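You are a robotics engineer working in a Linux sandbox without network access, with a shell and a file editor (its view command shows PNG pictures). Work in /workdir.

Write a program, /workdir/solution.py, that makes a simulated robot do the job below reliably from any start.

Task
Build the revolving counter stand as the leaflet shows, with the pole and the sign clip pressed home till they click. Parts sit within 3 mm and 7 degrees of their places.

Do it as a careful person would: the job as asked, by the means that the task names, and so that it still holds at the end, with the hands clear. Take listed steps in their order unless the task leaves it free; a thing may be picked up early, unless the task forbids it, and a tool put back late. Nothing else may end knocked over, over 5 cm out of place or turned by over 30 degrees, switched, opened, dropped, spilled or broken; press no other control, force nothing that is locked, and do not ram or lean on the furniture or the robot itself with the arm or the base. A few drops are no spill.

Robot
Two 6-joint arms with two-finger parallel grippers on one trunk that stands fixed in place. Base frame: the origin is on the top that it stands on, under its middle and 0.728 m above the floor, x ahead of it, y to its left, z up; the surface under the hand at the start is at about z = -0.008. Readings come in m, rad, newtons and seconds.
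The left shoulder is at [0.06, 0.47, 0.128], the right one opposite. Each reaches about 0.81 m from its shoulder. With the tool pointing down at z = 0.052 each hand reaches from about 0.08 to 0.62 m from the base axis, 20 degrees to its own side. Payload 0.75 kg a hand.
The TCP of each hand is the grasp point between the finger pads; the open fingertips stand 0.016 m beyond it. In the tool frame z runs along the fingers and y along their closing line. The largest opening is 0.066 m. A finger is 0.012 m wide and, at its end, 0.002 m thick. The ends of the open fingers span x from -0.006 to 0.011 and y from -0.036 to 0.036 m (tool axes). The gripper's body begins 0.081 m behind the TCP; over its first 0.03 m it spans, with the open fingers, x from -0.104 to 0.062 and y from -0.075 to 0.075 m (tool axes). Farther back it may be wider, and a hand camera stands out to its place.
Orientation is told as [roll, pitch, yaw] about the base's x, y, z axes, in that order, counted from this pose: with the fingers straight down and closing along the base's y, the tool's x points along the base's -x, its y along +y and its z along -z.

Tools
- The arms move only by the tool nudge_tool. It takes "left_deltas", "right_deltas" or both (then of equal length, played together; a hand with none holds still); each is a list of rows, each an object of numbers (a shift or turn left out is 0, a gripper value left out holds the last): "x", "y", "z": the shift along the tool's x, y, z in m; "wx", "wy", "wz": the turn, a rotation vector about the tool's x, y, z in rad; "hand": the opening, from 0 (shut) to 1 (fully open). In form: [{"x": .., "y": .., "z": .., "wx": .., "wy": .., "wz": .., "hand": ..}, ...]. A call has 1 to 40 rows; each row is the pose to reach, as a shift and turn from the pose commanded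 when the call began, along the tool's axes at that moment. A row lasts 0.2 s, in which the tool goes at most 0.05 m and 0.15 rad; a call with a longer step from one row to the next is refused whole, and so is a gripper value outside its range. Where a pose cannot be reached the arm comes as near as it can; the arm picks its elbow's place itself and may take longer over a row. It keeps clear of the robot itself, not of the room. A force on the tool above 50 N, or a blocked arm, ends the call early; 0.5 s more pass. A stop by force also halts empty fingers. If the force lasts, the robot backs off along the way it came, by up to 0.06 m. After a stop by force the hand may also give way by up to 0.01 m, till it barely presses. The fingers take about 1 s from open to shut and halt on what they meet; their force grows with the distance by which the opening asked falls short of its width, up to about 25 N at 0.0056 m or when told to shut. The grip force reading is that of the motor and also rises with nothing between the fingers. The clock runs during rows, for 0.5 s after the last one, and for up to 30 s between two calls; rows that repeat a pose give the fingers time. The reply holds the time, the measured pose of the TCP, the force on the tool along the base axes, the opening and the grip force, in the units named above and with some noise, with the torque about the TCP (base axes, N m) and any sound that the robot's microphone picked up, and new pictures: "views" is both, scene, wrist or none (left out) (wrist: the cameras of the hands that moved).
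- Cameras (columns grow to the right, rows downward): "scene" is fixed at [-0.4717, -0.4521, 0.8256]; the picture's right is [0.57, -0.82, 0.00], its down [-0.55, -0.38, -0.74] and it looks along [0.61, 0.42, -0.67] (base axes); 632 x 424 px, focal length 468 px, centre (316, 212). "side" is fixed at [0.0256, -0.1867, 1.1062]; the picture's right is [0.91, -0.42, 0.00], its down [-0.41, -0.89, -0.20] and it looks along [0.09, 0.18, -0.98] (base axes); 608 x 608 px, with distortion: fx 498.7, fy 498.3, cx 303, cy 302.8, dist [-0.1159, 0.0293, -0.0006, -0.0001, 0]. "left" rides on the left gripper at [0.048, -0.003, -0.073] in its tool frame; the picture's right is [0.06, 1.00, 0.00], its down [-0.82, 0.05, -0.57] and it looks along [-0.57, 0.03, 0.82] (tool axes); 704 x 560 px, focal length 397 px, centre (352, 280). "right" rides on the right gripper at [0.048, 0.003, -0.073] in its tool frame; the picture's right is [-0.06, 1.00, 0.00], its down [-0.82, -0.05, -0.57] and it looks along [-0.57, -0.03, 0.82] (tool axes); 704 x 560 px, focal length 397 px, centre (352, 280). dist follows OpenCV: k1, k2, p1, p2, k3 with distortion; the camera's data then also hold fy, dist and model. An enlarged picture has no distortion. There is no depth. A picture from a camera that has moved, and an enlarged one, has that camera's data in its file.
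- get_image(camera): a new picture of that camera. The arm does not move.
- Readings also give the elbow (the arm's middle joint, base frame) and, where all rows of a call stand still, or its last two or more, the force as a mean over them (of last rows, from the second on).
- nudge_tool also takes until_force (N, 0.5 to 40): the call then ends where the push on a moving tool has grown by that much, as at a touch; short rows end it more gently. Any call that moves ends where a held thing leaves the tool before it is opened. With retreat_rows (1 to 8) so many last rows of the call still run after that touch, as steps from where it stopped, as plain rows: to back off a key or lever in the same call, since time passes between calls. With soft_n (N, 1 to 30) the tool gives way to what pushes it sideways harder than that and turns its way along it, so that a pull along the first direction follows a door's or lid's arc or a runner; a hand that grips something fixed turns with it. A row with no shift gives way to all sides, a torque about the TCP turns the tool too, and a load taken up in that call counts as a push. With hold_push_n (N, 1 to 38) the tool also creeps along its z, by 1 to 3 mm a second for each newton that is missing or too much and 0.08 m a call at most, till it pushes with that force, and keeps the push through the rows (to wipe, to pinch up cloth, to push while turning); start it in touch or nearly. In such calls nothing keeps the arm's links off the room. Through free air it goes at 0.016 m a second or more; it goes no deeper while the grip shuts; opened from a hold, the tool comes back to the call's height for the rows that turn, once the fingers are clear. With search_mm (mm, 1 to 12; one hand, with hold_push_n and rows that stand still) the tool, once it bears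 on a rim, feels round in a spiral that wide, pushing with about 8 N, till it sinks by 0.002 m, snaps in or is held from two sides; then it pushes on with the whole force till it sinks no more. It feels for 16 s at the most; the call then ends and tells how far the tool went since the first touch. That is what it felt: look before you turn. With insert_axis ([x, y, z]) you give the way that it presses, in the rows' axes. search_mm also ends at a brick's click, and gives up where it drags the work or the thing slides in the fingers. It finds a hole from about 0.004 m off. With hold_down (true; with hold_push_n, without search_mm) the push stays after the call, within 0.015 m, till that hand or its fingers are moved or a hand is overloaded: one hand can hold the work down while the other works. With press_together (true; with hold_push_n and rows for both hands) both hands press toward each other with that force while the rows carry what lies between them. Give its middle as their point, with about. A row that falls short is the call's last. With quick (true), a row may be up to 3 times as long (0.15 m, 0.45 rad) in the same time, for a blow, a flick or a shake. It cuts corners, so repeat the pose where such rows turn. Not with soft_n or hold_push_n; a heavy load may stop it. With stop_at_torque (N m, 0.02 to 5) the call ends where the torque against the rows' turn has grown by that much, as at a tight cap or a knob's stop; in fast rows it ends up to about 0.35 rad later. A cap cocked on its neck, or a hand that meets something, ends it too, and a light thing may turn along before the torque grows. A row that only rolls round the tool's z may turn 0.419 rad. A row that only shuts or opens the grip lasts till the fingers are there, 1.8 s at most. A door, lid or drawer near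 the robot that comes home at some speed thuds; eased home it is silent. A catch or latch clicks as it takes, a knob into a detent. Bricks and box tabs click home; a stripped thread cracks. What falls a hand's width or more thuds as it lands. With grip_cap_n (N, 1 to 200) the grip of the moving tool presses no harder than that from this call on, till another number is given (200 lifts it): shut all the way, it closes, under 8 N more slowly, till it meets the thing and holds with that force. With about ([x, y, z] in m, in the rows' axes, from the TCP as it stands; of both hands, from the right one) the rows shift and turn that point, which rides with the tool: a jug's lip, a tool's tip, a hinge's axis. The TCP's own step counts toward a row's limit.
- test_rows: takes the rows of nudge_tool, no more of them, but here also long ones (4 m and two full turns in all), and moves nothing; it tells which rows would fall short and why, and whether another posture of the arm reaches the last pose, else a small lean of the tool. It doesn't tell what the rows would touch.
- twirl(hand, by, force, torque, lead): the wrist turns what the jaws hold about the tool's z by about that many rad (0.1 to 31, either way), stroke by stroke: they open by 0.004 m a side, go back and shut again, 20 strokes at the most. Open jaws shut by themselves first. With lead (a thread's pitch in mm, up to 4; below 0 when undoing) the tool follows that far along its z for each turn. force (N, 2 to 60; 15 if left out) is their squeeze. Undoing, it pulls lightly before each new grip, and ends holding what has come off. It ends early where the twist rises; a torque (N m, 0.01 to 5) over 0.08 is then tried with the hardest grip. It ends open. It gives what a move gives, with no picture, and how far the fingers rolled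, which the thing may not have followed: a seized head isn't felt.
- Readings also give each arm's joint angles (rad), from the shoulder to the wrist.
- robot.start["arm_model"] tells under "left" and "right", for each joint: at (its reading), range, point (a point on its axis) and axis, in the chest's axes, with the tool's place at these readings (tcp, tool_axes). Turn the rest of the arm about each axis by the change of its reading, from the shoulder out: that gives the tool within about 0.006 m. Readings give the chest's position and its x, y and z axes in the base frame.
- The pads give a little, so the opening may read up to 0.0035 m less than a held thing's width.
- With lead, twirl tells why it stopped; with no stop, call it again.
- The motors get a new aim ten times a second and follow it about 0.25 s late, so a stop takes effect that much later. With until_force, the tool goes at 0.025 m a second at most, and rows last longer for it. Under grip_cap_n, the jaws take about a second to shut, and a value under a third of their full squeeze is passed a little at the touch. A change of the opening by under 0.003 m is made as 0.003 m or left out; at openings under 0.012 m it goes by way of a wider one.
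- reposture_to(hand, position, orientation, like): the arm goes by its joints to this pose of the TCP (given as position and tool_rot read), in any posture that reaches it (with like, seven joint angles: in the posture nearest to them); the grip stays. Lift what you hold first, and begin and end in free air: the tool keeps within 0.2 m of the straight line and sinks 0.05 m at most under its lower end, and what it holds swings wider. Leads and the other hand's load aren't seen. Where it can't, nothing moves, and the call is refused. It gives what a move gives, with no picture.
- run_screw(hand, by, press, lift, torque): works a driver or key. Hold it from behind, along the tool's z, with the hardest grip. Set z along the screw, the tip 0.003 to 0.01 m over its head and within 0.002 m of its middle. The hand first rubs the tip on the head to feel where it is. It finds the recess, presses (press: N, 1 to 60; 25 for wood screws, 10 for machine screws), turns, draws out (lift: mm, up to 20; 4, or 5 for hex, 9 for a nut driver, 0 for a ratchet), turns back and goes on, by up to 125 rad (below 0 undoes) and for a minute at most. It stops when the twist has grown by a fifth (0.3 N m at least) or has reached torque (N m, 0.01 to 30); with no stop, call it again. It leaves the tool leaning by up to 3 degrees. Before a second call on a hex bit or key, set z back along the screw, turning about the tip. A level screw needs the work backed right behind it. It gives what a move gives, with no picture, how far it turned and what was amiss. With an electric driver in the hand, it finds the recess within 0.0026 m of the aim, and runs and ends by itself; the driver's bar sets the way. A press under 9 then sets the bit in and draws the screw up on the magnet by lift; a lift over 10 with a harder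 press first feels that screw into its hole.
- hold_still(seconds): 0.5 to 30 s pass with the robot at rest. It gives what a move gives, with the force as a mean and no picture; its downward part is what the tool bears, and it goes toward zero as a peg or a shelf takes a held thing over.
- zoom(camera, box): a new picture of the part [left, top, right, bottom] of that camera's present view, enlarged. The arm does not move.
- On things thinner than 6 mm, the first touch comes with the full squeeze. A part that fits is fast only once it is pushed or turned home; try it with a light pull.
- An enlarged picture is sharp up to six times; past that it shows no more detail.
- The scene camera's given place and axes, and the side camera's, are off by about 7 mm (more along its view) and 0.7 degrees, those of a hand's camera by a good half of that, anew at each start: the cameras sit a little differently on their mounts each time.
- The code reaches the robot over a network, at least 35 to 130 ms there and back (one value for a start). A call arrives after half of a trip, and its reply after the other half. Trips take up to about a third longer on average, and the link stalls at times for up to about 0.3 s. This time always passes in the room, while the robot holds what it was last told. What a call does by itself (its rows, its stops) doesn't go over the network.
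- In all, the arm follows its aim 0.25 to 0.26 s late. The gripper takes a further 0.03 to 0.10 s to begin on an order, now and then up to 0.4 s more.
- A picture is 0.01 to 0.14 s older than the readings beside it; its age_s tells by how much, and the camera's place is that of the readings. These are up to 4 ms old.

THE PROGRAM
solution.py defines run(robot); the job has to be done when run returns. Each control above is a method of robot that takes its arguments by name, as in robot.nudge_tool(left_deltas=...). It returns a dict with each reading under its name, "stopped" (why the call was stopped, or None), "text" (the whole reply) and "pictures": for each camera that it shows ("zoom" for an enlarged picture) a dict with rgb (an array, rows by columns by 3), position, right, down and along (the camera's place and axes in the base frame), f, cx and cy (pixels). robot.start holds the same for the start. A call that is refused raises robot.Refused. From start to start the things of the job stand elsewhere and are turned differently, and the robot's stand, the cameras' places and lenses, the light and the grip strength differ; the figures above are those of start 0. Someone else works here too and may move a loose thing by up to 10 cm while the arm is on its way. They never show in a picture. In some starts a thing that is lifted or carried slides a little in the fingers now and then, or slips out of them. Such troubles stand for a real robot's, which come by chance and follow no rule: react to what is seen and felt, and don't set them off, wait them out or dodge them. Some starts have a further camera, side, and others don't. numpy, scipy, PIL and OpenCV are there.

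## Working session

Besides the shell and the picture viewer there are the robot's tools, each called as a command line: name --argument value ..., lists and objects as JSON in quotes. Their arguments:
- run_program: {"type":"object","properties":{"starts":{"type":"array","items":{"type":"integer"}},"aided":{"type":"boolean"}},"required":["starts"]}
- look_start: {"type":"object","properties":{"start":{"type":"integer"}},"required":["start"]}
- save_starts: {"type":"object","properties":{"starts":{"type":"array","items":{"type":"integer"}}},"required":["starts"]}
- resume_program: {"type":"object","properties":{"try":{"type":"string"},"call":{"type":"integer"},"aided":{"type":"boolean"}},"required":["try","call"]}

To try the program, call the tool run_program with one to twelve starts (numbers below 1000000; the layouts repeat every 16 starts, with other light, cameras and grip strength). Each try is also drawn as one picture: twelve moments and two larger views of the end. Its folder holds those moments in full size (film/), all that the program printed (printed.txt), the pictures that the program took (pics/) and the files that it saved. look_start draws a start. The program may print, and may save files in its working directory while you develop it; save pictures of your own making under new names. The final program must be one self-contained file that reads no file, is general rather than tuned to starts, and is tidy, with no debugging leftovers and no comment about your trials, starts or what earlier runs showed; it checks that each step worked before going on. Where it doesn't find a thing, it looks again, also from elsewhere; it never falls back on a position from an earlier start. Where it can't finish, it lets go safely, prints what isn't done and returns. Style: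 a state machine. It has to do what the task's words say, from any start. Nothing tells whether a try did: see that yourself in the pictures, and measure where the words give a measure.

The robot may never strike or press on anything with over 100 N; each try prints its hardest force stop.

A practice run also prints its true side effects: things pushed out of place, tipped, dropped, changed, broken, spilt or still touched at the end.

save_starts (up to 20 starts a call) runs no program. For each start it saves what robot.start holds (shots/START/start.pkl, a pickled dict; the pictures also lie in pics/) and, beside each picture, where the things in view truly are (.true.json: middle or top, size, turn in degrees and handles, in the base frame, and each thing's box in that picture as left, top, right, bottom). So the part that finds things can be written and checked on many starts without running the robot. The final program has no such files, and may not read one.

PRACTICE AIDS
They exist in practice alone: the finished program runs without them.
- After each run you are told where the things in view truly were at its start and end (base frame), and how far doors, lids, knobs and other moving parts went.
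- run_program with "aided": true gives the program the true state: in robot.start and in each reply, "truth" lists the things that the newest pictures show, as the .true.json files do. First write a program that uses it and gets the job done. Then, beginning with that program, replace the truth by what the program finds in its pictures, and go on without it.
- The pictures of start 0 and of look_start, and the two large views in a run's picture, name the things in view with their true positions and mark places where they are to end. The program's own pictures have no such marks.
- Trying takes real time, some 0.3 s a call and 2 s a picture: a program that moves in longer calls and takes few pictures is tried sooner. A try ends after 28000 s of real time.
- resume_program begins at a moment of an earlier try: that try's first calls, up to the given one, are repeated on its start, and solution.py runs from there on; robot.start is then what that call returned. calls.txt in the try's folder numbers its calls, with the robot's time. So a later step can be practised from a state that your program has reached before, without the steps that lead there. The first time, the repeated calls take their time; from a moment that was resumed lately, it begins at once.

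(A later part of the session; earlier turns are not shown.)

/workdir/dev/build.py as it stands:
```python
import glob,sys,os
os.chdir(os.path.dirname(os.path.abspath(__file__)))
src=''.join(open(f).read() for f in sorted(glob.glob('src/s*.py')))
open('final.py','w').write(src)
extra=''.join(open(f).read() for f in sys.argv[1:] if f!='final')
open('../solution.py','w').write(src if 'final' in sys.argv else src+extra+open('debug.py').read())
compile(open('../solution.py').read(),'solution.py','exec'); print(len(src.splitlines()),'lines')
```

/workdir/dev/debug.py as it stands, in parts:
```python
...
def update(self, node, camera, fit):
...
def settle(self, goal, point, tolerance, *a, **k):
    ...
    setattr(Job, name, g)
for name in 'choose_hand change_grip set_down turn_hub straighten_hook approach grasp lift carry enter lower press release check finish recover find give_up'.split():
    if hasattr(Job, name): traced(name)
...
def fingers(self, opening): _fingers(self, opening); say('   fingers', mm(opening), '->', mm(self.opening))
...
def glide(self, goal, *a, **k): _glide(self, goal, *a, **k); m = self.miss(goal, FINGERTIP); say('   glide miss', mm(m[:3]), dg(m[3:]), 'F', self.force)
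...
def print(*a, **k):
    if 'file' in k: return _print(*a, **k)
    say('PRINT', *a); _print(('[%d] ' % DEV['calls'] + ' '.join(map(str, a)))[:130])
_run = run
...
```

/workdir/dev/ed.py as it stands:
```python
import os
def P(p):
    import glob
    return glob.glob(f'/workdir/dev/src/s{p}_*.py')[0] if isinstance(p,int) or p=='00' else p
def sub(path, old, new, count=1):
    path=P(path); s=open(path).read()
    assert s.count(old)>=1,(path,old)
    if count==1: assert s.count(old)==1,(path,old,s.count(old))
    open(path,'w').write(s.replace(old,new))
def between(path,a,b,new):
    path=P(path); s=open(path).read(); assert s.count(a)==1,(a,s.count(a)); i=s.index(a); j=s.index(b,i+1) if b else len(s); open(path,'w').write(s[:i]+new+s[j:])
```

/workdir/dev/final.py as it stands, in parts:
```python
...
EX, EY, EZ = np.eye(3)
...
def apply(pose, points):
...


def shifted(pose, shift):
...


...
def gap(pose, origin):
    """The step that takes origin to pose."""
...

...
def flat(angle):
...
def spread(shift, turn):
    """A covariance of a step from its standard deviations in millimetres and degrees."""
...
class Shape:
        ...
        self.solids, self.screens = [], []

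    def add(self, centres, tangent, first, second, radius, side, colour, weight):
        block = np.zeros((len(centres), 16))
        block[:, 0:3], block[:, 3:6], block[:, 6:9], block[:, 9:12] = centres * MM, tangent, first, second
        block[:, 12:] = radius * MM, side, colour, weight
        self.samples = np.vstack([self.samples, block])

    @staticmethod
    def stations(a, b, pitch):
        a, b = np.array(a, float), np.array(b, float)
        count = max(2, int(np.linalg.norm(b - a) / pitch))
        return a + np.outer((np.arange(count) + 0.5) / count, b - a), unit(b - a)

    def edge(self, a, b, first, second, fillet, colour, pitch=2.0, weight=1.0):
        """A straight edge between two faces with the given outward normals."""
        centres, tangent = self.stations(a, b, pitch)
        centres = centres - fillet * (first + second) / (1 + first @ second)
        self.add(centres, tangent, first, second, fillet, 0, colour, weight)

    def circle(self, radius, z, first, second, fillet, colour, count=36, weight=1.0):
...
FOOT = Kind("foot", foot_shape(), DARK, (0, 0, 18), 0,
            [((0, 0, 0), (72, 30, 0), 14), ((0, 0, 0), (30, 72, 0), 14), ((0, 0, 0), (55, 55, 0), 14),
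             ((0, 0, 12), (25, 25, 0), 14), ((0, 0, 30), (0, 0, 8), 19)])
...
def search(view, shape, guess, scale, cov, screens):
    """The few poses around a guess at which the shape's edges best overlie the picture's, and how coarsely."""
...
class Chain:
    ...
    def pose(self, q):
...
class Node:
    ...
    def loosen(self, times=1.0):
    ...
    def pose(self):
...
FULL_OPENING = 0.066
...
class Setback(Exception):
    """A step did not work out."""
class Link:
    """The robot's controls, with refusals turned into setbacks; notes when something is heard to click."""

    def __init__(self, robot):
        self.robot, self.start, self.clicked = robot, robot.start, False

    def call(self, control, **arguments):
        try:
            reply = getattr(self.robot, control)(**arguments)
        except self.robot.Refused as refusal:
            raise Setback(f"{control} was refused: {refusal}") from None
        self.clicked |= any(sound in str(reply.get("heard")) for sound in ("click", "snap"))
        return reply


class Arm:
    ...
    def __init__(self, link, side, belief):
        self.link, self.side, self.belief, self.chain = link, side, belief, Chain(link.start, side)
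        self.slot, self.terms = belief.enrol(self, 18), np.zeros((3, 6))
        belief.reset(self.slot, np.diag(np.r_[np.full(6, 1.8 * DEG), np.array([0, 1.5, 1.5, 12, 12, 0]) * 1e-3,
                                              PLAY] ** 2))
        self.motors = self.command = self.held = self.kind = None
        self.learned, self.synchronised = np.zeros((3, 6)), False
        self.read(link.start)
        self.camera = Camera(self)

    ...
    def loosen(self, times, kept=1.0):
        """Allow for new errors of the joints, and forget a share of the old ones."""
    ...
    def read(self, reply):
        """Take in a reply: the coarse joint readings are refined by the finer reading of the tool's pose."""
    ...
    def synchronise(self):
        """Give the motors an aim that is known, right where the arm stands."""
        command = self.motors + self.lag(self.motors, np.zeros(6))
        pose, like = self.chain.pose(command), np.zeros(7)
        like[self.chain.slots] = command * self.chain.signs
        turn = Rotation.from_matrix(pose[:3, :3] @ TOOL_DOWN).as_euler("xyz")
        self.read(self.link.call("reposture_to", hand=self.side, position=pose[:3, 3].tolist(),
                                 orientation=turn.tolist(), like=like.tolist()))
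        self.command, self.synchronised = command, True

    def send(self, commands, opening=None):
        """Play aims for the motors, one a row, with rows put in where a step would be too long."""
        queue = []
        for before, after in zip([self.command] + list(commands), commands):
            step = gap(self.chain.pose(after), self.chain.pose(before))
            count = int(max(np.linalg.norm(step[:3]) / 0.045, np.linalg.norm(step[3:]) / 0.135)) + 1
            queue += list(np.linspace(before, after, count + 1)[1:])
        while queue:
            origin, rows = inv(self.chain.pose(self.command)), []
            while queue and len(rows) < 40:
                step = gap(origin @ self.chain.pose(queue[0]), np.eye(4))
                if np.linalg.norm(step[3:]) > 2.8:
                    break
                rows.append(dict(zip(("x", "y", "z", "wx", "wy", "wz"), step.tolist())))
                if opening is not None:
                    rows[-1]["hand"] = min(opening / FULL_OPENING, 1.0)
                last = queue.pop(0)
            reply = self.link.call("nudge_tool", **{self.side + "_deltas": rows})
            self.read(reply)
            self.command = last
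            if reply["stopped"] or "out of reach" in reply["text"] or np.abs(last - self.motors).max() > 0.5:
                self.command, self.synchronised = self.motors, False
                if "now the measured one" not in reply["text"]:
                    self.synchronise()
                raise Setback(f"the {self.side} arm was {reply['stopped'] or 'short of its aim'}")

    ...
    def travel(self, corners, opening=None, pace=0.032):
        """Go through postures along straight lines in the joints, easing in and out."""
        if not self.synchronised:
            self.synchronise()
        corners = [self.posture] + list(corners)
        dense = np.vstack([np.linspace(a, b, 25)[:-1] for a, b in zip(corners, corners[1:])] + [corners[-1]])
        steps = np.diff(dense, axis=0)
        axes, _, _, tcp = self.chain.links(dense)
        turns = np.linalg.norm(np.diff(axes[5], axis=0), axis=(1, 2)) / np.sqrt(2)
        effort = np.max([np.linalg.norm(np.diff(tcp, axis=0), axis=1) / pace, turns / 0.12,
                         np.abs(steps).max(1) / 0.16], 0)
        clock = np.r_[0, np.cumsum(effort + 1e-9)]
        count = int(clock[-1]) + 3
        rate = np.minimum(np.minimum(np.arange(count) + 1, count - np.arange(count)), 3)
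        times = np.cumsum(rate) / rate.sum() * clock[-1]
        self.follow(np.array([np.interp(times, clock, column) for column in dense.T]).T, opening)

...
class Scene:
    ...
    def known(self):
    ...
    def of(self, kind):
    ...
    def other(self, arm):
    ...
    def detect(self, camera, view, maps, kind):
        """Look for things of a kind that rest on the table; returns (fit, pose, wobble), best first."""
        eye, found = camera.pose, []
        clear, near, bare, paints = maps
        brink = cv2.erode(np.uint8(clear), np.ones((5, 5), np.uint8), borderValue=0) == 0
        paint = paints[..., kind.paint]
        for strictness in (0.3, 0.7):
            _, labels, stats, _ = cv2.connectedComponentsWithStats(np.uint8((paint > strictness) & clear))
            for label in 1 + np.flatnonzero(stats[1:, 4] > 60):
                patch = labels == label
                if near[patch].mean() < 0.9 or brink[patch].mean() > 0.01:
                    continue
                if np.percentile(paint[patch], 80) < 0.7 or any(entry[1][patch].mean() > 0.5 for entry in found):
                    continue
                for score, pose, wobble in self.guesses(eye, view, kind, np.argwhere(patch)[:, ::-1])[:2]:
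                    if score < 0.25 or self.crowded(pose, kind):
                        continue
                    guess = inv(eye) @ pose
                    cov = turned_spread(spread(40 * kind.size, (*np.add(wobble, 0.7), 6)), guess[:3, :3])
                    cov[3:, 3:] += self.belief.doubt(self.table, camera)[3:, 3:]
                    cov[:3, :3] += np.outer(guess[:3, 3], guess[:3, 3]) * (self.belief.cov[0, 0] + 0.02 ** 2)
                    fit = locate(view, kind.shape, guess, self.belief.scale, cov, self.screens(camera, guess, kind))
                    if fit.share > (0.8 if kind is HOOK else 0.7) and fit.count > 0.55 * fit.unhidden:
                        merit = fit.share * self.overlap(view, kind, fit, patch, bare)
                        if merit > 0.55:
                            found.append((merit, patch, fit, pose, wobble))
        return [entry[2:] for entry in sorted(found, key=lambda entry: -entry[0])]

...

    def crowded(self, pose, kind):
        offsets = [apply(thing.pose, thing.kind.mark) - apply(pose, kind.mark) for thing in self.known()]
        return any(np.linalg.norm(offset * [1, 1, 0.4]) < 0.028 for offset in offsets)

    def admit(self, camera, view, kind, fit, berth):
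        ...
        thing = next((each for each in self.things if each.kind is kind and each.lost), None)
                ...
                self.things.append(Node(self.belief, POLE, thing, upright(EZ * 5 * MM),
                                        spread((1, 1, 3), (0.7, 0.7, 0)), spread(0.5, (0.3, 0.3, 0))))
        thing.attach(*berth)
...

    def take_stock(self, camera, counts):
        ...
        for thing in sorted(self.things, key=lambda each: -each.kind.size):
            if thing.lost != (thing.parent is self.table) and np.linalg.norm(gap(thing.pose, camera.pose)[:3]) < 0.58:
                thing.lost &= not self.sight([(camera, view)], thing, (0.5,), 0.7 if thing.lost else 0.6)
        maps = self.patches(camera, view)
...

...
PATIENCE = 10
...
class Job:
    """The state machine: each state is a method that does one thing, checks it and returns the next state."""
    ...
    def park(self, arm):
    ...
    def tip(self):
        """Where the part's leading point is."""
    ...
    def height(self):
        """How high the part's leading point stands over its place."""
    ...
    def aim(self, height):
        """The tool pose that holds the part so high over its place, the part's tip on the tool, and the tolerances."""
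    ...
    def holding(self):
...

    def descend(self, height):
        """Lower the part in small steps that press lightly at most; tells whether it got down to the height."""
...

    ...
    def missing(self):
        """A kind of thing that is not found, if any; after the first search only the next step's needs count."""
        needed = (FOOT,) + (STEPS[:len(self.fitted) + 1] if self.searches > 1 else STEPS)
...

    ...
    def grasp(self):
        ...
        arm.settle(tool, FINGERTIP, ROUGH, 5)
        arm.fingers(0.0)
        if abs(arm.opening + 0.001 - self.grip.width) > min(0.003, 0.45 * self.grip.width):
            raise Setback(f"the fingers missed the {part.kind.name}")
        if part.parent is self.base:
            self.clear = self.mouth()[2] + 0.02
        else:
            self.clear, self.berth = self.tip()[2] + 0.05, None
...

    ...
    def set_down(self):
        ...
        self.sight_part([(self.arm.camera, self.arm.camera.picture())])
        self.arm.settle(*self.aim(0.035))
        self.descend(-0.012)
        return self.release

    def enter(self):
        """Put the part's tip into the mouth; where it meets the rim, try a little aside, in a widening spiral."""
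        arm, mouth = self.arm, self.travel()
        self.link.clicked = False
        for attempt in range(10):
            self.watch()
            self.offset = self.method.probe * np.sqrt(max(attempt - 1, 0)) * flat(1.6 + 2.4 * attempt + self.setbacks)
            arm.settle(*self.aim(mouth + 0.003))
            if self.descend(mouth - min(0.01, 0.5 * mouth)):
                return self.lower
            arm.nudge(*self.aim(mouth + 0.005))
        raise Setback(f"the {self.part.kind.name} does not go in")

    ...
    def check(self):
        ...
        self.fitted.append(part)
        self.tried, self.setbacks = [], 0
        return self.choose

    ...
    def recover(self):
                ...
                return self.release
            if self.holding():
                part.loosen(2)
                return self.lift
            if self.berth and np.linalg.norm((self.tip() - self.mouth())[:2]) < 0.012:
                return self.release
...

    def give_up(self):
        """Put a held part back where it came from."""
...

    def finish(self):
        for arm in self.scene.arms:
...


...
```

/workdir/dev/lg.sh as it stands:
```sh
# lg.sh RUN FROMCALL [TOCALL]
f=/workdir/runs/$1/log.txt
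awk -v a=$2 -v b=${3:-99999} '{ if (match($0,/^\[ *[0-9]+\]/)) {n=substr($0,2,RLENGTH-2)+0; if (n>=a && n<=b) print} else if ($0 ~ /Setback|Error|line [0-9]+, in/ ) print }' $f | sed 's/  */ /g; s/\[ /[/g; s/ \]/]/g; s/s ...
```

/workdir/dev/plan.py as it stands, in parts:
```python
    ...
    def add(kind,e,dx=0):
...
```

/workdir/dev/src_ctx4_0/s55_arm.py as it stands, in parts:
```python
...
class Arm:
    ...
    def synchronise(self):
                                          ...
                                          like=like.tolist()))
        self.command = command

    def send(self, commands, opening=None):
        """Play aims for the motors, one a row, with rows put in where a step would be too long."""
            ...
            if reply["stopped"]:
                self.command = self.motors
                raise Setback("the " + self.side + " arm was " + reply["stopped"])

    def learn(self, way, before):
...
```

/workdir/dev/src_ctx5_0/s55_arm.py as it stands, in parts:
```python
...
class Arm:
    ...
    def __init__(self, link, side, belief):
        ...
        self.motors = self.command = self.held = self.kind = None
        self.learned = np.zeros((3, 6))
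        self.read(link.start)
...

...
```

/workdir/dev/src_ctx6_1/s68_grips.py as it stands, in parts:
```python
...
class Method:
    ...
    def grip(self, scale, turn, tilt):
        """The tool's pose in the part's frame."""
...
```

```bash
cd /workdir/dev && cat > e_tmp.py <<'E'
from ed import *
sub(55, '''    """The robot's controls, with refusals turned into setbacks; notes when something is heard to click."""

    def __init__(self, robot):
        self.robot, self.start, self.clicked = robot, robot.start, False
''', '''    """The robot's controls, with refusals turned into setbacks.

    clicked: whether something was heard to click
    synchronised: the arms whose commanded pose is known; a stop changes that of both
    """

    def __init__(self, robot):
        self.robot, self.start, self.clicked, self.synchronised = robot, robot.start, False, set()
''')
sub(55, '''("click", "snap"))
        return reply''', '''("click", "snap"))
        if reply.get("stopped"):
            self.synchronised.clear()
        return reply''')
sub(55, "self.learned, self.synchronised = np.zeros((3, 6)), False", "self.learned = np.zeros((3, 6))")
sub(55, "        self.command, self.synchronised = command, True\n", "        self.command = command\n        self.link.synchronised.add(self)\n")
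sub(55, '''                self.command, self.synchronised = self.motors, False
''', '''                self.command = self.motors
                self.link.synchronised.discard(self)
''')
sub(55, "if not self.synchronised:", "if self not in self.link.synchronised:")

sub(65, '''            if thing.lost != (thing.parent is self.table) and np.linalg.norm(gap(thing.pose, camera.pose)[:3]) < 0.58:
''', '''            if thing.lost and self.crowded(thing.pose, thing.kind, self.of(thing.kind)):
                continue
            if thing.lost != (thing.parent is self.table) and np.linalg.norm(gap(thing.pose, camera.pose)[:3]) < 0.58:
''')
sub(65, '''    def crowded(self, pose, kind):
        offsets = [apply(thing.pose, thing.kind.mark) - apply(pose, kind.mark) for thing in self.known()]
''', '''    @staticmethod
    def crowded(pose, kind, things):
        """Whether one of the things takes up the room that a kind would need at this pose."""
        offsets = [apply(thing.pose, thing.kind.mark) - apply(pose, kind.mark) for thing in things]
''')
sub(65, "self.crowded(pose, kind)", "self.crowded(pose, kind, self.known())", 0)
sub(65, "spread(0.5, (0.3, 0.3, 0))))", "spread(0.5, (1, 1, 0))))")

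sub(70, "        self.tried, self.setbacks = [], 0\n", "        self.tried, self.setbacks, self.searches = [], 0, 0\n")
sub(70, '''"""A kind of thing that is not found, if any; after the first search only the next step's needs count."""''',
 '''"""A kind of thing that is not found, if any; after a step's first search only that step's needs count."""''')
sub(70, '''            if self.holding():
                part.loosen(2)
                return self.lift
''', '''            arm.fingers(0.0)
            if self.holding():
                part.loosen(2)
                self.clear = max(self.clear, self.tip()[2] + 0.01)
                return self.put_back if self.setbacks == PATIENCE // 2 else self.lift
''')
between(70, "    def give_up(self):", "    def finish(self):", '''    def put_back(self):
        """Take the held part back to where it came from."""
        self.arm.glide(shifted(self.arm.pose, EZ * max(self.clear - self.tip()[2], 0)))
        self.park(self.scene.other(self.arm))
        self.berth = self.origin
        return self.set_down

    def give_up(self):
        self.setbacks = max(self.setbacks, PATIENCE)
        return self.put_back if self.arm and self.arm.held else self.finish

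''')
sub(70, '''        self.arm.settle(*self.aim(0.035))
        self.descend(-0.012)
        return self.release
''', '''        for attempt in range(10):
            self.probe(attempt, 0.035)
            self.descend(-0.012)
            if self.height() < 0.007:
                break
        return self.release
''')
sub(70, '''            self.offset = self.method.probe * np.sqrt(max(attempt - 1, 0)) * flat(1.6 + 2.4 * attempt + self.setbacks)
            arm.settle(*self.aim(mouth + 0.003))
''', '''            self.probe(attempt, mouth + 0.003)
''')
sub(70, '''"""Put the part's tip into the mouth; where it meets the rim, try a little aside, in a widening spiral."""''',
 '''"""Put the part's tip into the mouth; where it meets the rim, look again and try a little aside."""''')
sub(70, '''    def descend(self, height):''', '''    def probe(self, attempt, height):
        """Line the part up at a height over its place; later attempts lie on a widening spiral."""
        self.offset = self.method.probe * np.sqrt(max(attempt - 1, 0)) * flat(1.6 + 2.4 * attempt + self.setbacks)
        self.arm.settle(*self.aim(height))

    def descend(self, height):''')
E
python3 e_tmp.py; sed -i "s/recover find give_up/recover find put_back give_up/" debug.py
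cat > fault_tail.py <<'E'


# ================================================================ FAULT INJECTION (practice only)
import os
FAULTS = {
    87: [('enter', n) for n in ('pole', 'bearing ring', 'hub', 'hook', 'sign clip', 'sign card') for _ in range(5)],
    88: [('slack', 'pole', 4), ('slack', 'bearing ring', 5), ('slack', 'hub', 5), ('slack', 'sign clip', 5), ('slack', 'sign card', 3)],
    86: [('lift', 'pole', 0.06)],
    83: [('lift', 'hook', 0.045)],
    90: [('slack', 'hook', 5)],
    91: [('slack', 'hook', 3), ('slack', 'sign clip', 3), ('slack', 'sign card', 6)],
}.get(int(os.getcwd().split('start')[-1]), [])
_lift0, _approach0, _enter0, _call0 = Job.lift, Job.approach, Job.enter, Link.call
SLACK = {}
def fault(self, *kinds):
    f = next((f for f in FAULTS if f[0] in kinds and f[1] == self.part.kind.name), None)
    if f: FAULTS.remove(f); f[0] != 'enter' and print('FAULT', f)
    return f
def _call(self, control, **kw):
    if control == 'nudge_tool' and SLACK:
        rows = next(iter(kw.values()))
        if 'row' in SLACK:
            for r in rows[SLACK.pop('row'):]: r['hand'] = SLACK['hand']
        else:
            for r in rows: r.setdefault('hand', 0.0)
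            SLACK.clear()
    return _call0(self, control, **kw)
def _lift(self):
    f = fault(self, 'lift', 'slack'); a = self.arm
    if f and f[0] == 'lift': a.glide(shifted(a.pose, EZ * f[2]), 0.008); a.fingers(self.grip.width + 0.006); a.fingers(0.0)
    if f and f[0] == 'slack': SLACK.update(row=f[2], hand=(self.grip.width + 0.003) / FULL_OPENING)
    return _lift0(self)
def _approach(self):
    f = fault(self, 'foot')
    if f: t = self.scene.of(FOOT)[0]; t.local = shifted(t.local, np.r_[f[2], 0])
    return _approach0(self)
def _enter(self):
    if fault(self, 'enter'): raise Setback('x')
    return _enter0(self)
Job.lift, Job.approach, Job.enter, Link.call = _lift, _approach, _enter, _call
E
sed -i "s/say('PRINT', \*a); _print/say('PRINT', *a); str(a[-1]) != 'x' and _print/" debug.py
python3 build.py fault_tail.py; grep -n "synchronised" plan.py th.py replay.py
```

```text
2122 lines
```

run_program --starts '[87,88,86,83,90,91]' --aided true

```text
start 87: the program ran to its end; ended at 1099 s after 870 calls; force stops 0; side effects: none; picture: runs/028_start87/film.png
truly, at the start (base frame, m): cast stand foot middle [0.185, 0.078, 0.016], turned -101.0 degrees; bearing ring middle [-0.024, 0.156, -0.003], turned -61.0 degrees; hook hub middle [0.116, 0.281, 0.004], turned -68.0 degrees; display hook middle [0.061, -0.156, 0.016], turned -4.0 degrees; display hook middle [0.058, -0.202, 0.016], turned -4.0 degrees; display hook middle [0.055, -0.247, 0.016], turned -4.0 degrees; display hook middle [0.052, -0.293, 0.016], turned -4.0 degrees; sign card middle [0.212, -0.275, 0.028], turned -94.0 degrees; stand pole middle [0.257, 0.233, 0.116], turned -94.0 degrees; sign clip middle [0.334, -0.038, 0.009], turned -104.0 degrees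; leaflet middle [0.409, -0.305, 0.118], turned -76.0 degrees
truly, at the end (base frame, m): cast stand foot middle [0.185, 0.078, 0.016], turned -101.0 degrees; bearing ring middle [0.185, 0.078, 0.176], turned -106.0 degrees; hook hub middle [0.185, 0.078, 0.194], turned -105.0 degrees; display hook middle [0.126, 0.094, 0.206], turned 165.0 degrees; display hook middle [0.201, 0.136, 0.206], turned 75.0 degrees; display hook middle [0.243, 0.063, 0.206], turned -15.0 degrees; display hook middle [0.168, 0.02, 0.206], turned -105.0 degrees; sign card middle [0.187, 0.078, 0.285], turned -105.0 degrees; stand pole middle [0.185, 0.078, 0.128], turned -105.0 degrees; sign clip middle [0.185, 0.078, 0.249], turned -105.0 degrees; leaflet middle [0.409, -0.305, 0.118], turned -76.0 degrees
[831] Setback: the right arm was short of its aim
[870] The stand is built.

start 88: the program ran to its end; ended at 1426 s after 846 calls; force stops 0; side effects: none; picture: runs/028_start88/film.png
truly, at the start (base frame, m): cast stand foot middle [0.181, 0.032, 0.025], turned -77.0 degrees; bearing ring middle [0.091, 0.199, 0.005], turned -94.0 degrees; hook hub middle [-0.007, 0.277, 0.012], turned -28.0 degrees; display hook middle [0.116, -0.152, 0.025], turned 6.0 degrees; display hook middle [0.121, -0.202, 0.025], turned 6.0 degrees; display hook middle [0.126, -0.252, 0.025], turned 6.0 degrees; display hook middle [0.131, -0.302, 0.025], turned 6.0 degrees; sign card middle [0.281, -0.251, 0.038], turned -84.0 degrees; stand pole middle [0.24, 0.258, 0.135], turned -84.0 degrees; sign clip middle [0.224, -0.152, 0.018], turned -97.0 degrees; leaflet middle [0.471, -0.282, 0.136], turned -79.0 degrees
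truly, at the end (base frame, m): cast stand foot middle [0.181, 0.032, 0.025], turned -77.0 degrees; bearing ring middle [0.181, 0.032, 0.202], turned 105.0 degrees; hook hub middle [0.181, 0.032, 0.222], turned -17.0 degrees; display hook middle [0.117, 0.052, 0.236], turned 163.0 degrees; display hook middle [0.2, 0.096, 0.236], turned 73.0 degrees; display hook middle [0.244, 0.013, 0.236], turned -17.0 degrees; display hook middle [0.162, -0.031, 0.237], turned -107.0 degrees; sign card middle [0.281, -0.251, 0.038], turned -84.0 degrees; stand pole middle [0.181, 0.032, 0.149], turned -124.0 degrees; sign clip middle [0.236, -0.191, 0.011], turned 165.0 degrees; leaflet middle [0.471, -0.282, 0.136], turned -79.0 degrees
[33] FAULT ('slack', 'pole', 4)
[76] FAULT ('slack', 'bearing ring', 5)
[78] Setback: the bearing ring is not seen in the hand
[123] FAULT ('slack', 'hub', 5)
[125] Setback: the hub is not seen in the hand
[321] FAULT ('slack', 'sign clip', 5)
[323] Setback: the sign clip is not seen in the hand
[326] Setback: the sign clip is not where it was
[845] The sign clip is not to be found.
[846] Not fitted: sign clip, sign card

start 86: the program ran to its end; ended at 483 s after 373 calls; force stops 1, the hardest at 59 N; side effects: none; picture: runs/028_start86/film.png
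truly, at the start (base frame, m): cast stand foot middle [0.162, 0.101, 0.025], turned -84.0 degrees; bearing ring middle [0.013, 0.176, 0.005], turned -63.0 degrees; hook hub middle [0.199, 0.38, 0.013], turned -41.0 degrees; display hook middle [0.088, -0.142, 0.026], turned 4.0 degrees; display hook middle [0.092, -0.192, 0.026], turned 4.0 degrees; display hook middle [0.096, -0.243, 0.026], turned 4.0 degrees; display hook middle [0.099, -0.293, 0.026], turned 4.0 degrees; sign card middle [0.25, -0.246, 0.039], turned -86.0 degrees; stand pole middle [0.224, 0.264, 0.136], turned -86.0 degrees; sign clip middle [0.187, -0.076, 0.018], turned -83.0 degrees; carton of carded spares middle [0.481, 0.574, 0.105], turned 0.0 degrees; leaflet middle [0.44, -0.165, 0.132], turned -92.0 degrees
truly, at the end (base frame, m): cast stand foot middle [0.162, 0.101, 0.025], turned -84.0 degrees; bearing ring middle [0.162, 0.101, 0.203], turned -104.0 degrees; hook hub middle [0.161, 0.101, 0.223], turned -106.0 degrees; display hook middle [0.097, 0.119, 0.236], turned 164.0 degrees; display hook middle [0.179, 0.165, 0.236], turned 74.0 degrees; display hook middle [0.225, 0.084, 0.236], turned -16.0 degrees; display hook middle [0.143, 0.037, 0.236], turned -106.0 degrees; sign card middle [0.16, 0.102, 0.323], turned -105.0 degrees; stand pole middle [0.162, 0.101, 0.149], turned -147.0 degrees; sign clip middle [0.162, 0.101, 0.284], turned -105.0 degrees; leaflet middle [0.44, -0.165, 0.132], turned -92.0 degrees
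[32] FAULT ('lift', 'pole', 0.06)
[36] Setback: the left arm was stopped in row 5 (left hand): the force on the tool passed its limit at 59 N (the readings are from
[373] The stand is built.

start 83: the program ran to its end; ended at 539 s after 402 calls; force stops 0; side effects: none; picture: runs/028_start83/film.png
truly, at the start (base frame, m): cast stand foot middle [0.132, 0.137, 0.015], turned -94.0 degrees; bearing ring middle [0.036, 0.291, -0.004], turned -119.0 degrees; hook hub middle [0.161, 0.297, 0.003], turned -42.0 degrees; display hook middle [0.076, -0.095, 0.016], turned -1.0 degrees; display hook middle [0.076, -0.143, 0.016], turned -1.0 degrees; display hook middle [0.075, -0.191, 0.016], turned -1.0 degrees; display hook middle [0.075, -0.239, 0.016], turned -1.0 degrees; sign card middle [0.232, -0.209, 0.028], turned -91.0 degrees; stand pole middle [0.248, 0.301, 0.121], turned -91.0 degrees; sign clip middle [0.169, -0.058, 0.009], turned -108.0 degrees; leaflet middle [0.426, -0.243, 0.123], turned -108.0 degrees; carton of carded spares middle [0.53, 0.589, 0.056], turned -95.0 degrees
truly, at the end (base frame, m): cast stand foot middle [0.132, 0.137, 0.015], turned -94.0 degrees; bearing ring middle [0.132, 0.136, 0.185], turned -162.0 degrees; hook hub middle [0.132, 0.136, 0.204], turned 78.0 degrees; display hook middle [0.145, 0.198, 0.216], turned 78.0 degrees; display hook middle [0.07, 0.15, 0.216], turned 168.0 degrees; display hook middle [0.194, 0.123, 0.216], turned -12.0 degrees; display hook middle [0.118, 0.074, 0.216], turned -102.0 degrees; sign card middle [0.13, 0.137, 0.299], turned -102.0 degrees; stand pole middle [0.132, 0.137, 0.134], turned -118.0 degrees; sign clip middle [0.132, 0.137, 0.262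], turned -102.0 degrees; leaflet middle [0.426, -0.243, 0.123], turned -108.0 degrees
[105] Setback: the left arm was short of its aim
[152] FAULT ('lift', 'hook', 0.045)
[156] Setback: the hook has left the fingers
[162] Setback: the hook is not seen in its place
[168] Setback: the hook is not where it was
[172] Setback: the hook is not where it was
[402] The stand is built.

start 90: the program ran to its end; ended at 1381 s after 1265 calls; force stops 1, the hardest at 50 N; side effects: none; picture: runs/028_start90/film.png
truly, at the start (base frame, m): cast stand foot middle [0.165, -0.008, 0.02], turned -98.0 degrees; bearing ring middle [0.181, 0.207, 0.002], turned -72.0 degrees; hook hub middle [0.193, 0.329, 0.008], turned -93.0 degrees; display hook middle [0.08, -0.175, 0.02], turned -2.0 degrees; display hook middle [0.078, -0.22, 0.02], turned -2.0 degrees; display hook middle [0.076, -0.265, 0.02], turned -2.0 degrees; display hook middle [0.075, -0.311, 0.02], turned -2.0 degrees; sign card middle [0.234, -0.289, 0.032], turned -92.0 degrees; stand pole middle [0.265, 0.22, 0.119], turned -92.0 degrees; sign clip middle [0.222, -0.157, 0.014], turned -95.0 degrees; leaflet middle [0.465, -0.31, 0.137], turned -107.0 degrees
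truly, at the end (base frame, m): cast stand foot middle [0.165, -0.008, 0.02], turned -98.0 degrees; bearing ring middle [0.165, -0.008, 0.179], turned 134.0 degrees; hook hub middle [0.165, -0.008, 0.197], turned -24.0 degrees; display hook middle [0.135, -0.159, 0.002], turned 77.0 degrees; display hook middle [0.11, 0.015, 0.209], turned 156.0 degrees; display hook middle [0.189, 0.046, 0.209], turned 66.0 degrees; display hook middle [0.219, -0.033, 0.209], turned -24.0 degrees; sign card middle [0.234, -0.289, 0.032], turned -92.0 degrees; stand pole middle [0.165, -0.008, 0.131], turned -119.0 degrees; sign clip middle [0.222, -0.157, 0.014], turned -95.0 degrees; leaflet middle [0.465, -0.31, 0.137], turned -107.0 degrees
[64] While pressing, the left arm was stopped in row 1 (left hand): the force on the tool passed its limit at 50 N (the readings a
[74] Setback: the bearing ring is not where it was
[159] FAULT ('slack', 'hook', 5)
[161] Setback: the hook is not seen in the hand
[164] Setback: the hook is not where it was
[174] Setback: the hook is not where it was
[221] Setback: the hook is not where it was
[274] Setback: the hook is not where it was
[325] Setback: the hook is not where it was
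[335] Setback: the hook is not where it was
[345] Setback: the hook is not where it was
[355] Setback: the hook is not where it was
[388] Setback: the hook is stuck on its way
[639] Setback: the hook does not go in
[755] Setback: the hook does not go in
[885] Setback: the hook does not go in
[1014] Setback: the hook does not go in
[1135] Setback: the hook does not go in
[1265] Not fitted: hook, sign clip, sign card

start 91: the program ran to its end; ended at 536 s after 415 calls; force stops 0; side effects: none; picture: runs/028_start91/film.png
truly, at the start (base frame, m): cast stand foot middle [0.184, 0.045, 0.027], turned -99.0 degrees; bearing ring middle [-0.017, 0.09, 0.006], turned -111.0 degrees; hook hub middle [0.139, 0.273, 0.014], turned -46.0 degrees; display hook middle [0.086, -0.15, 0.027], turned 4.0 degrees; display hook middle [0.09, -0.202, 0.027], turned 4.0 degrees; display hook middle [0.093, -0.253, 0.027], turned 4.0 degrees; display hook middle [0.096, -0.304, 0.027], turned 4.0 degrees; sign card middle [0.247, -0.258, 0.041], turned -86.0 degrees; stand pole middle [0.226, 0.252, 0.139], turned -86.0 degrees; sign clip middle [0.193, -0.114, 0.02], turned -107.0 degrees; leaflet middle [0.479, -0.118, 0.125], turned -72.0 degrees
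truly, at the end (base frame, m): cast stand foot middle [0.184, 0.045, 0.027], turned -99.0 degrees; bearing ring middle [0.185, 0.045, 0.207], turned 71.0 degrees; hook hub middle [0.185, 0.045, 0.228], turned 158.0 degrees; display hook middle [0.122, 0.07, 0.241], turned 158.0 degrees; display hook middle [0.21, 0.108, 0.241], turned 68.0 degrees; display hook middle [0.247, 0.02, 0.241], turned -22.0 degrees; display hook middle [0.16, -0.018, 0.241], turned -112.0 degrees; sign card middle [0.184, 0.047, 0.329], turned -113.0 degrees; stand pole middle [0.184, 0.045, 0.153], turned -103.0 degrees; sign clip middle [0.184, 0.045, 0.289], turned -112.0 degrees; leaflet middle [0.479, -0.118, 0.125], turned -72.0 degrees
[157] FAULT ('slack', 'hook', 3)
[159] Setback: the hook is not seen in the hand
[322] FAULT ('slack', 'sign clip', 3)
[324] Setback: the sign clip is not seen in the hand
[361] Setback: the sign card is not where it was
[373] FAULT ('slack', 'sign card', 6)
[377] Setback: the sign card is not seen in the hand
[380] Setback: the sign card is not seen in the hand
[383] Setback: the sign card is not seen in the hand
[415] The stand is built.
```

```bash
cd /workdir/dev && bash lg.sh 028_start91 358 366 | cut -c1-150; bash lg.sh 028_start90 159 176 | cut -c1-130 | grep -i "hook\|=="| head -30; bash lg.sh 028_start88 321 329 | cut -c1-130;  python3 - <<'E'
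import pickle
for run,name,a,b in (('028_start88','sign clip',321,330),('028_start90','display hook',159,168),('027_start83','display hook',166,178)):
    s,log,_=pickle.load(open('/workdir/runs/%s/rec.pkl'%run,'rb'))
    for i in range(b,a,-1):
        e=[e for e in log[i][2].get('truth',[]) if e['name']==name and e.get('tilt',0)>10]
        if e: print(run,i+1,e); break
E
```

```text
[358] v113 l hub 0.90 n 84 sur 0.3 moved [-0. -0. 0.1] [0. -0. 0.] off [0.4 5.2 -0.]
[358] v112 r sign clip 0.84 n 174 sur 1.2 moved [-1.1 0.8 0.1] [0.8 0.3 0.4] off [1.2 5.8 -0.]
[358] v113 l sign clip 0.85 n 186 sur 0.8 moved [-0.2 -0.1 -1.2] [0.9 -0.3 0.5] off [1.1 5.8 0.3]
[358] == choose_hand sign card
[359] == approach sign card
[361] v114 r sign card 0.51 n 44 sur 2.9 moved [-0.3 -1.8 -0.5] [1.1 0.2 -1.1] off [0.7 5.2 2.5]
[361] NOT SEEN sign card 0 of 3 [0.51 0.45 0.47] max 0.51
[361] PRINT Setback: the sign card is not where it was
[361] == recover sign card
[361] == find sign card
[363] v115 r foot 0.79 n 184 sur 0.7 moved [1. -0.2 0.4] [-0. -0. 0.] off [0.7 5.2 0.]
[365] v116 r foot 0.79 n 179 sur 0.5 moved [0.7 -0.1 0.1] [0. -0. 0.] off [0.6 4.7 0.]
[159] == lift hook
[159] PRINT FAULT ('slack', 'hook', 5)
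[161] v050 r hook REJECTED 0.41 merit 0.11 n 49/92
[161] NOT SEEN hook 32 of 38 [0.19 0.19 0.28] max 0.41
[161] PRINT Setback: the hook is not seen in the hand
[161] == recover hook
[162] == choose_hand hook
[162] == approach hook
[164] v051 r hook 0.56 n 92 sur 3.9 moved [-9.1 11. 6.9] [-9.1 -0.2 -10.] off [5.9 3.8 6.6]
[164] NOT SEEN hook 1 of 3 [0.56 0.56 0.55] max 0.56
[164] PRINT Setback: the hook is not where it was
[164] == recover hook
[164] == find hook
[166] v052 r hook 0.92 n 116 sur 1.1 moved [-0.9 -1.2 0.7] [-0. -0.1 0.4] off [-1.8 2.4 -4.]
[166] v052 r hook 0.90 n 101 sur 0.4 moved [0.2 0.3 0.6] [-0.1 0. 0.1] off [-1.1 1.5 -3.]
[166] v052 r hook 0.91 n 98 sur 0.6 moved [0.2 0.1 0.8] [-0.2 -0. -0.] off [-1.8 1.8 -2.5]
[168] v053 r hook 0.88 n 110 sur 1.0 moved [-1.7 -0.2 -0.1] [0. -0.3 -0.4] off [-1.5 3.3 -3.9]
[172] v055 r hook 0.93 n 112 sur 1.4 moved [-0.3 1.8 0.1] [0.3 0.5 0.1] off [-2.3 2.3 -3.6]
[172] v055 r hook 0.93 n 123 sur 0.5 moved [0.8 -0.2 0.1] [-0. 0. -0.1] off [-0.9 1.5 -2.9]
[172] v055 r hook 0.93 n 129 sur 0.4 moved [0.5 -0.2 0.1] [0. 0.1 0.1] off [-1.6 2. -2.3]
[172] v055 r hook 0.88 n 83 sur 2.4 moved [-1.5 -1.4 3.] [1.2 1.1 0.] off [7.9 4.2 3.8]
[172] == choose_hand hook
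[172] == approach hook
[174] v056 r hook 0.53 n 83 sur 3.0 moved [-0.1 3.1 -3.6] [-3.7 0.5 -4.9] off [9.3 6.2 6.8]
[174] NOT SEEN hook 1 of 3 [0.44 0.53 0.51] max 0.53
[174] PRINT Setback: the hook is not where it was
[174] == recover hook
[174] == find hook
[176] v057 r hook 0.92 n 116 sur 1.0 moved [-1.5 -0.1 0.3] [-0.1 -0.1 0.4] off [-2.8 2.7 -3.9]
[176] v057 r hook 0.92 n 98 sur 1.0 moved [-0.2 1.3 0.8] [-0.2 0.1 0.1] off [-2.2 1.7 -3.7]
[321] fingers 0.0 -> 10.4
[321] == lift sign clip
[321] PRINT FAULT ('slack', 'sign clip', 5)
[322] glide miss [0.3 -0.1 1.] [0.2 -0.3 0.3] F [2.8 0.8 -7.4]
[323] v105 r sign clip REJECTED 0.15 merit 0.04 n 83/120
[323] NOT SEEN sign clip 29 of 38 [0.04 0.04 0.05] max 0.15
[323] PRINT Setback: the sign clip is not seen in the hand
[323] == recover sign clip
[324] fingers 0.0 -> 0.0
[324] == choose_hand sign clip
[324] == approach sign clip
[326] v106 r sign clip REJECTED 0.24 merit -0.06 n 69/181
[326] NOT SEEN sign clip 2 of 3 [0.06 0.17 0.24] max 0.24
[326] PRINT Setback: the sign clip is not where it was
[326] == recover sign clip
[326] == find sign clip
[328] v107 r foot 0.81 n 183 sur 1.0 moved [0.7 -2.3 0.1] [0.1 -0. 0.1] off [-7.6 -2.4 0.7]
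[328] v107 r sign card 0.97 n 80 sur 0.9 moved [0.6 1.4 0.2] [0. 0.1 -0.4] off [-5.6 -1.7 2.]
028_start88 331 [{'name': 'sign clip', 'centre': [0.236, -0.191, 0.011], 'size': [0.046, 0.026, 0.039], 'yaw': 165.0, 'tilt': 112, 'foot_top_z': [-0.008, 0.031]}]
028_start90 169 [{'name': 'display hook', 'centre': [0.064, -0.175, 0.013], 'size': [0.092, 0.017, 0.036], 'yaw': 23.0, 'tilt': 37, 'foot_top_z': [-0.029, 0.055]}]
027_start83 179 [{'name': 'display hook', 'centre': [0.12, -0.01, -0.004], 'size': [0.098, 0.018, 0.039], 'yaw': -42.0, 'tilt': 90, 'foot_top_z': [-0.017, 0.01]}]
```

```bash
cd /workdir/dev && python3 mont.py m.png 3 0.62 ../runs/028_start91/v114.jpg ../runs/028_start90/v051.jpg ../runs/028_start90/v055.jpg ../runs/028_start88/v108.jpg ../runs/027_start83/c176.png ../runs/028_start91/c361.png
```

```text
(no output)
```

View /workdir/dev/m.png

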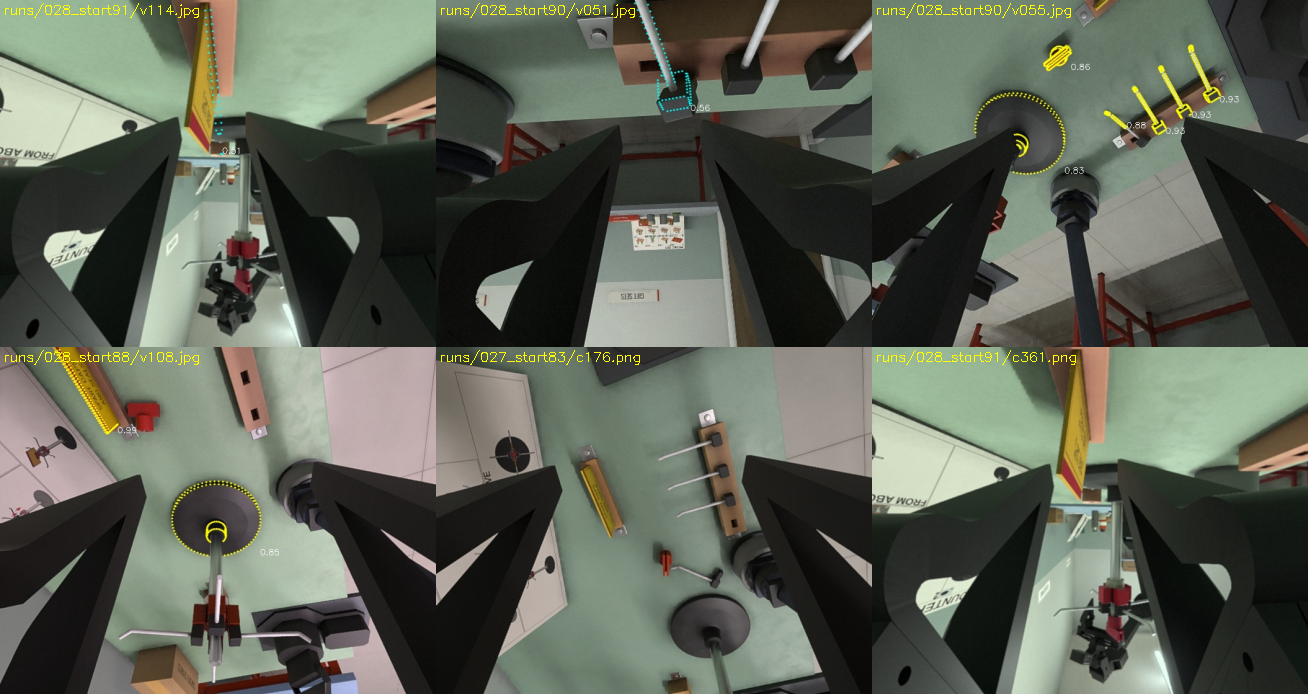

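```bash
cd /workdir/dev && python3 - <<'E'
import pickle,glob,re
for f in sorted(glob.glob('/workdir/runs/02[5678]*/rec.pkl')):
    s,log,_=pickle.load(open(f,'rb')); t=open(f.replace('rec.pkl','log.txt')).read()
    m=re.search(r'\[ *(\d+)\] == approach sign card\n(.*\n.*)',t)
    if not m: continue
    T=[]
    for n,kw,r in log[:int(m[1])+2]:
        for e in r.get('truth',[]):
            if e['name']=='sign card' and (not T or T[-1]!=(e['tilt'],e['centre'][0])): T.append((e['tilt'],e['centre'][0]))
    print(f.split('/')[3],T[:4],re.sub(r' +',' ',m[2].split('\n')[0])[22:120], 'TRIAL' in m[2])
E
grep "sign card" ../runs/028_start91/log.txt | head -8 | cut -c1-160
```

```text
025_start39 [(3, 0.212)]  share 0.89 n 114 surprise 2.2 moved [ 1.6 -2. -0.2] [-0.2 -0.1 -0.2] off [3.2 3.9 1. ] False
025_start41 [(3, 0.27)]  share 0.77 n 54 surprise 1.2 moved [ 1.2 -0.1 -0.1] [-1.2 -0.1 0.5] off [8.7 2.1 0.6] True
025_start57 [(3, 0.27)]  share 0.89 n 59 surprise 2.5 moved [ 1. -1.6 0.3] [-0.6 0.1 0.4] off [ 9. 0.9 -0.1] False
025_start60 [(3, 0.209)]  share 0.83 n 127 surprise 2.2 moved [0.9 2.2 1.1] [-0.7 -0. 0.1] off [-0.5 -0.9 1.2] False
025_start61 [(3, 0.228)]  share 0.87 n 48 surprise 2.2 moved [ 1.7 -1.1 1.1] [ 0.6 0.1 -0.8] off [0.3 1.1 0.3] False
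025_start62 [(3, 0.21)]  share 0.86 n 166 surprise 2.3 moved [ 1.6 -1.6 0.4] [-0.3 -0.1 0.3] off [ 2.6 -0.1 2.7] False
025_start63 [(3, 0.243)]  share 0.59 n 94 surprise 1.9 moved [-0.5 1.3 -0. ] [0.3 0.1 1.3] off [2.8 1.4 1.7] False
025_start64 [(3, 0.244)]  share 0.90 n 145 surprise 2.0 moved [-0.7 -2.8 -0.6] [-0. -0.1 -0.2] off [5.1 2.7 2. ] False
025_start65 [(3, 0.257)]  share 0.77 n 108 surprise 1.8 moved [0.2 2.7 0.7] [-0.6 -0. 0.6] off [-0.2 3.5 -0.7] False
025_start66 [(3, 0.251)]  share 0.79 n 130 surprise 2.1 moved [-0. -1.5 0. ] [-0.6 -0.1 -0.2] off [ 4. -1.6 0.7] False
025_start67 [(3, 0.232)] o clear way was found False
025_start68 [(3, 0.242)]  share 0.73 n 136 surprise 2.7 moved [ 2.6 1.6 -0.8] [-1.8 0. 2.2] off [-4.6 1.8 1. ] True
026_start69 [(3, 0.226)]  share 0.90 n 114 surprise 2.4 moved [ 1.1 0.1 -0. ] [-1.1 0.1 0.4] off [-3.2 2.9 0.2] False
026_start70 [(3, 0.25)]  share 0.92 n 44 surprise 2.5 moved [-1.7 -2.3 -0.8] [-0.5 -0.2 -0.1] off [6.4 1.1 1.9] False
026_start71 [(3, 0.212)]  share 0.91 n 149 surprise 2.3 moved [ 0.5 -1.3 -0.8] [-0.8 -0.1 0.3] off [3.1 4.5 0.8] False
026_start72 [(3, 0.281)]  share 0.75 n 132 surprise 2.7 moved [ 2.3 1. -1.3] [-1.7 -0.8 0.9] off [-4.8 -3.3 1.6] True
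026_start73 [(3, 0.27)]  share 0.82 n 42 surprise 2.1 moved [1.1 0.3 0.9] [-0.9 -0.2 0.6] off [8.9 3.5 0.7] False
026_start74 [(3, 0.234)]  share 0.89 n 114 surprise 1.1 moved [ 1.1 -0.9 -0. ] [ 0.2 0. -0.1] off [ 0.6 2.3 -0.1] False
026_start75 [(3, 0.247), (6, 0.247), (6, 0.246), (7, 0.246)]  share 0.85 n 44 surprise 3.9 moved [-0.2 -8.1 -0.5] [ 3.7 1.4 -6.1] off [6.5 8.6 2.6] True
026_start76 [(3, 0.209)]  share 0.79 n 79 surprise 2.2 moved [1.6 2. 0. ] [-0.2 0. 0.7] off [-1.5 -0.4 1. ] False
026_start77 [(3, 0.228)]  share 0.87 n 42 surprise 3.1 moved [ 1.4 -2. 0.9] [ 0.8 -0.1 -1.2] off [1.2 2. 0.6] False
026_start78 [(3, 0.21)]  share 0.90 n 149 surprise 1.9 moved [ 0.3 -1.3 -0.3] [-0.4 -0.2 0.2] off [ 2.5 -0.8 1.8] False
026_start79 [(3, 0.243)]  share 0.88 n 74 surprise 3.3 moved [-1.6 2.3 -0.7] [-1.8 -0.5 2.2] off [3.9 0.3 3. ] True
026_start80 [(3, 0.244)]  share 0.88 n 163 surprise 2.6 moved [ 0.8 3.4 -0.1] [-4.2 0. 4.6] off [10.2 3.9 2.5] True
027_start81 [(3, 0.257)]  share 0.84 n 147 surprise 2.4 moved [ 3.6 -1.4 1. ] [ 0.2 0.2 -0.1] off [-1.9 3.6 -1.7] False
027_start82 [(3, 0.251)]  share 0.74 n 106 surprise 2.3 moved [-1.6 -1.9 0.5] [-1.9 -0.3 0.9] off [5.7 0.9 1.6] True
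027_start83 [(3, 0.232)]  share 0.87 n 54 surprise 1.8 moved [ 0.1 -0.8 -0. ] [ 0.3 0.3 -0.7] off [-1.3 2.2 3.7] False
027_start84 [(3, 0.242)]  share 0.79 n 118 surprise 2.4 moved [ 3.6 -3.5 -0.8] [ 0.6 0. -1.2] off [-6.6 1.8 1.1] True
027_start85 [(3, 0.226)]  share 0.87 n 114 surprise 1.3 moved [1.2 0.4 0.7] [-0.4 0.1 0.1] off [-4. -0.5 1.3] False
028_start83 [(3, 0.232)]  share 0.92 n 94 surprise 2.7 moved [ 0.6 -3.5 0.4] [ 0.3 -0.1 -0.4] off [0.2 3.8 2.8] False
028_start86 [(3, 0.25)]  share 0.88 n 65 surprise 3.6 moved [-0.7 -3.9 -0.6] [-0.5 -0.2 0.3] off [6.9 2.3 2.6] False
028_start87 [(3, 0.212)]  share 0.87 n 166 surprise 3.2 moved [-0.1 -0.5 -0.4] [-1.4 -0.3 0.8] off [3.2 5.2 0.5] False
028_start91 [(3, 0.247), (3, 0.25), (7, 0.252)]  share 0.51 n 44 surprise 2.9 moved [-0.3 -1.8 -0.5] [ 1.1 0.2 -1.1] off [0.7 5.2 2.5] False
[ 11]    v005 r sign card    share 0.87 n 168 surprise 3.6 moved [ 3.8 -2.3 -1.5] [ 0.8 -2.6 -8.6] off [ 5.9 -0.3 -1.4]
[ 13]    v006 r sign card    share 0.90 n  34 surprise 0.5 moved [-0.6 -0.6 -0.4] [ 0.1  0.1 -0. ] off [ 7.9  0.8 -1.2]
[358] == choose_hand sign card
[359] == approach sign card
[361]    v114 r sign card    share 0.51 n  44 surprise 2.9 moved [-0.3 -1.8 -0.5] [ 1.1  0.2 -1.1] off [0.7 5.2 2.5]
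[361]        NOT SEEN sign card 0 of 3 [0.51 0.45 0.47] max 0.51
[361] PRINT Setback: the sign card is not where it was
[361] == recover sign card
```

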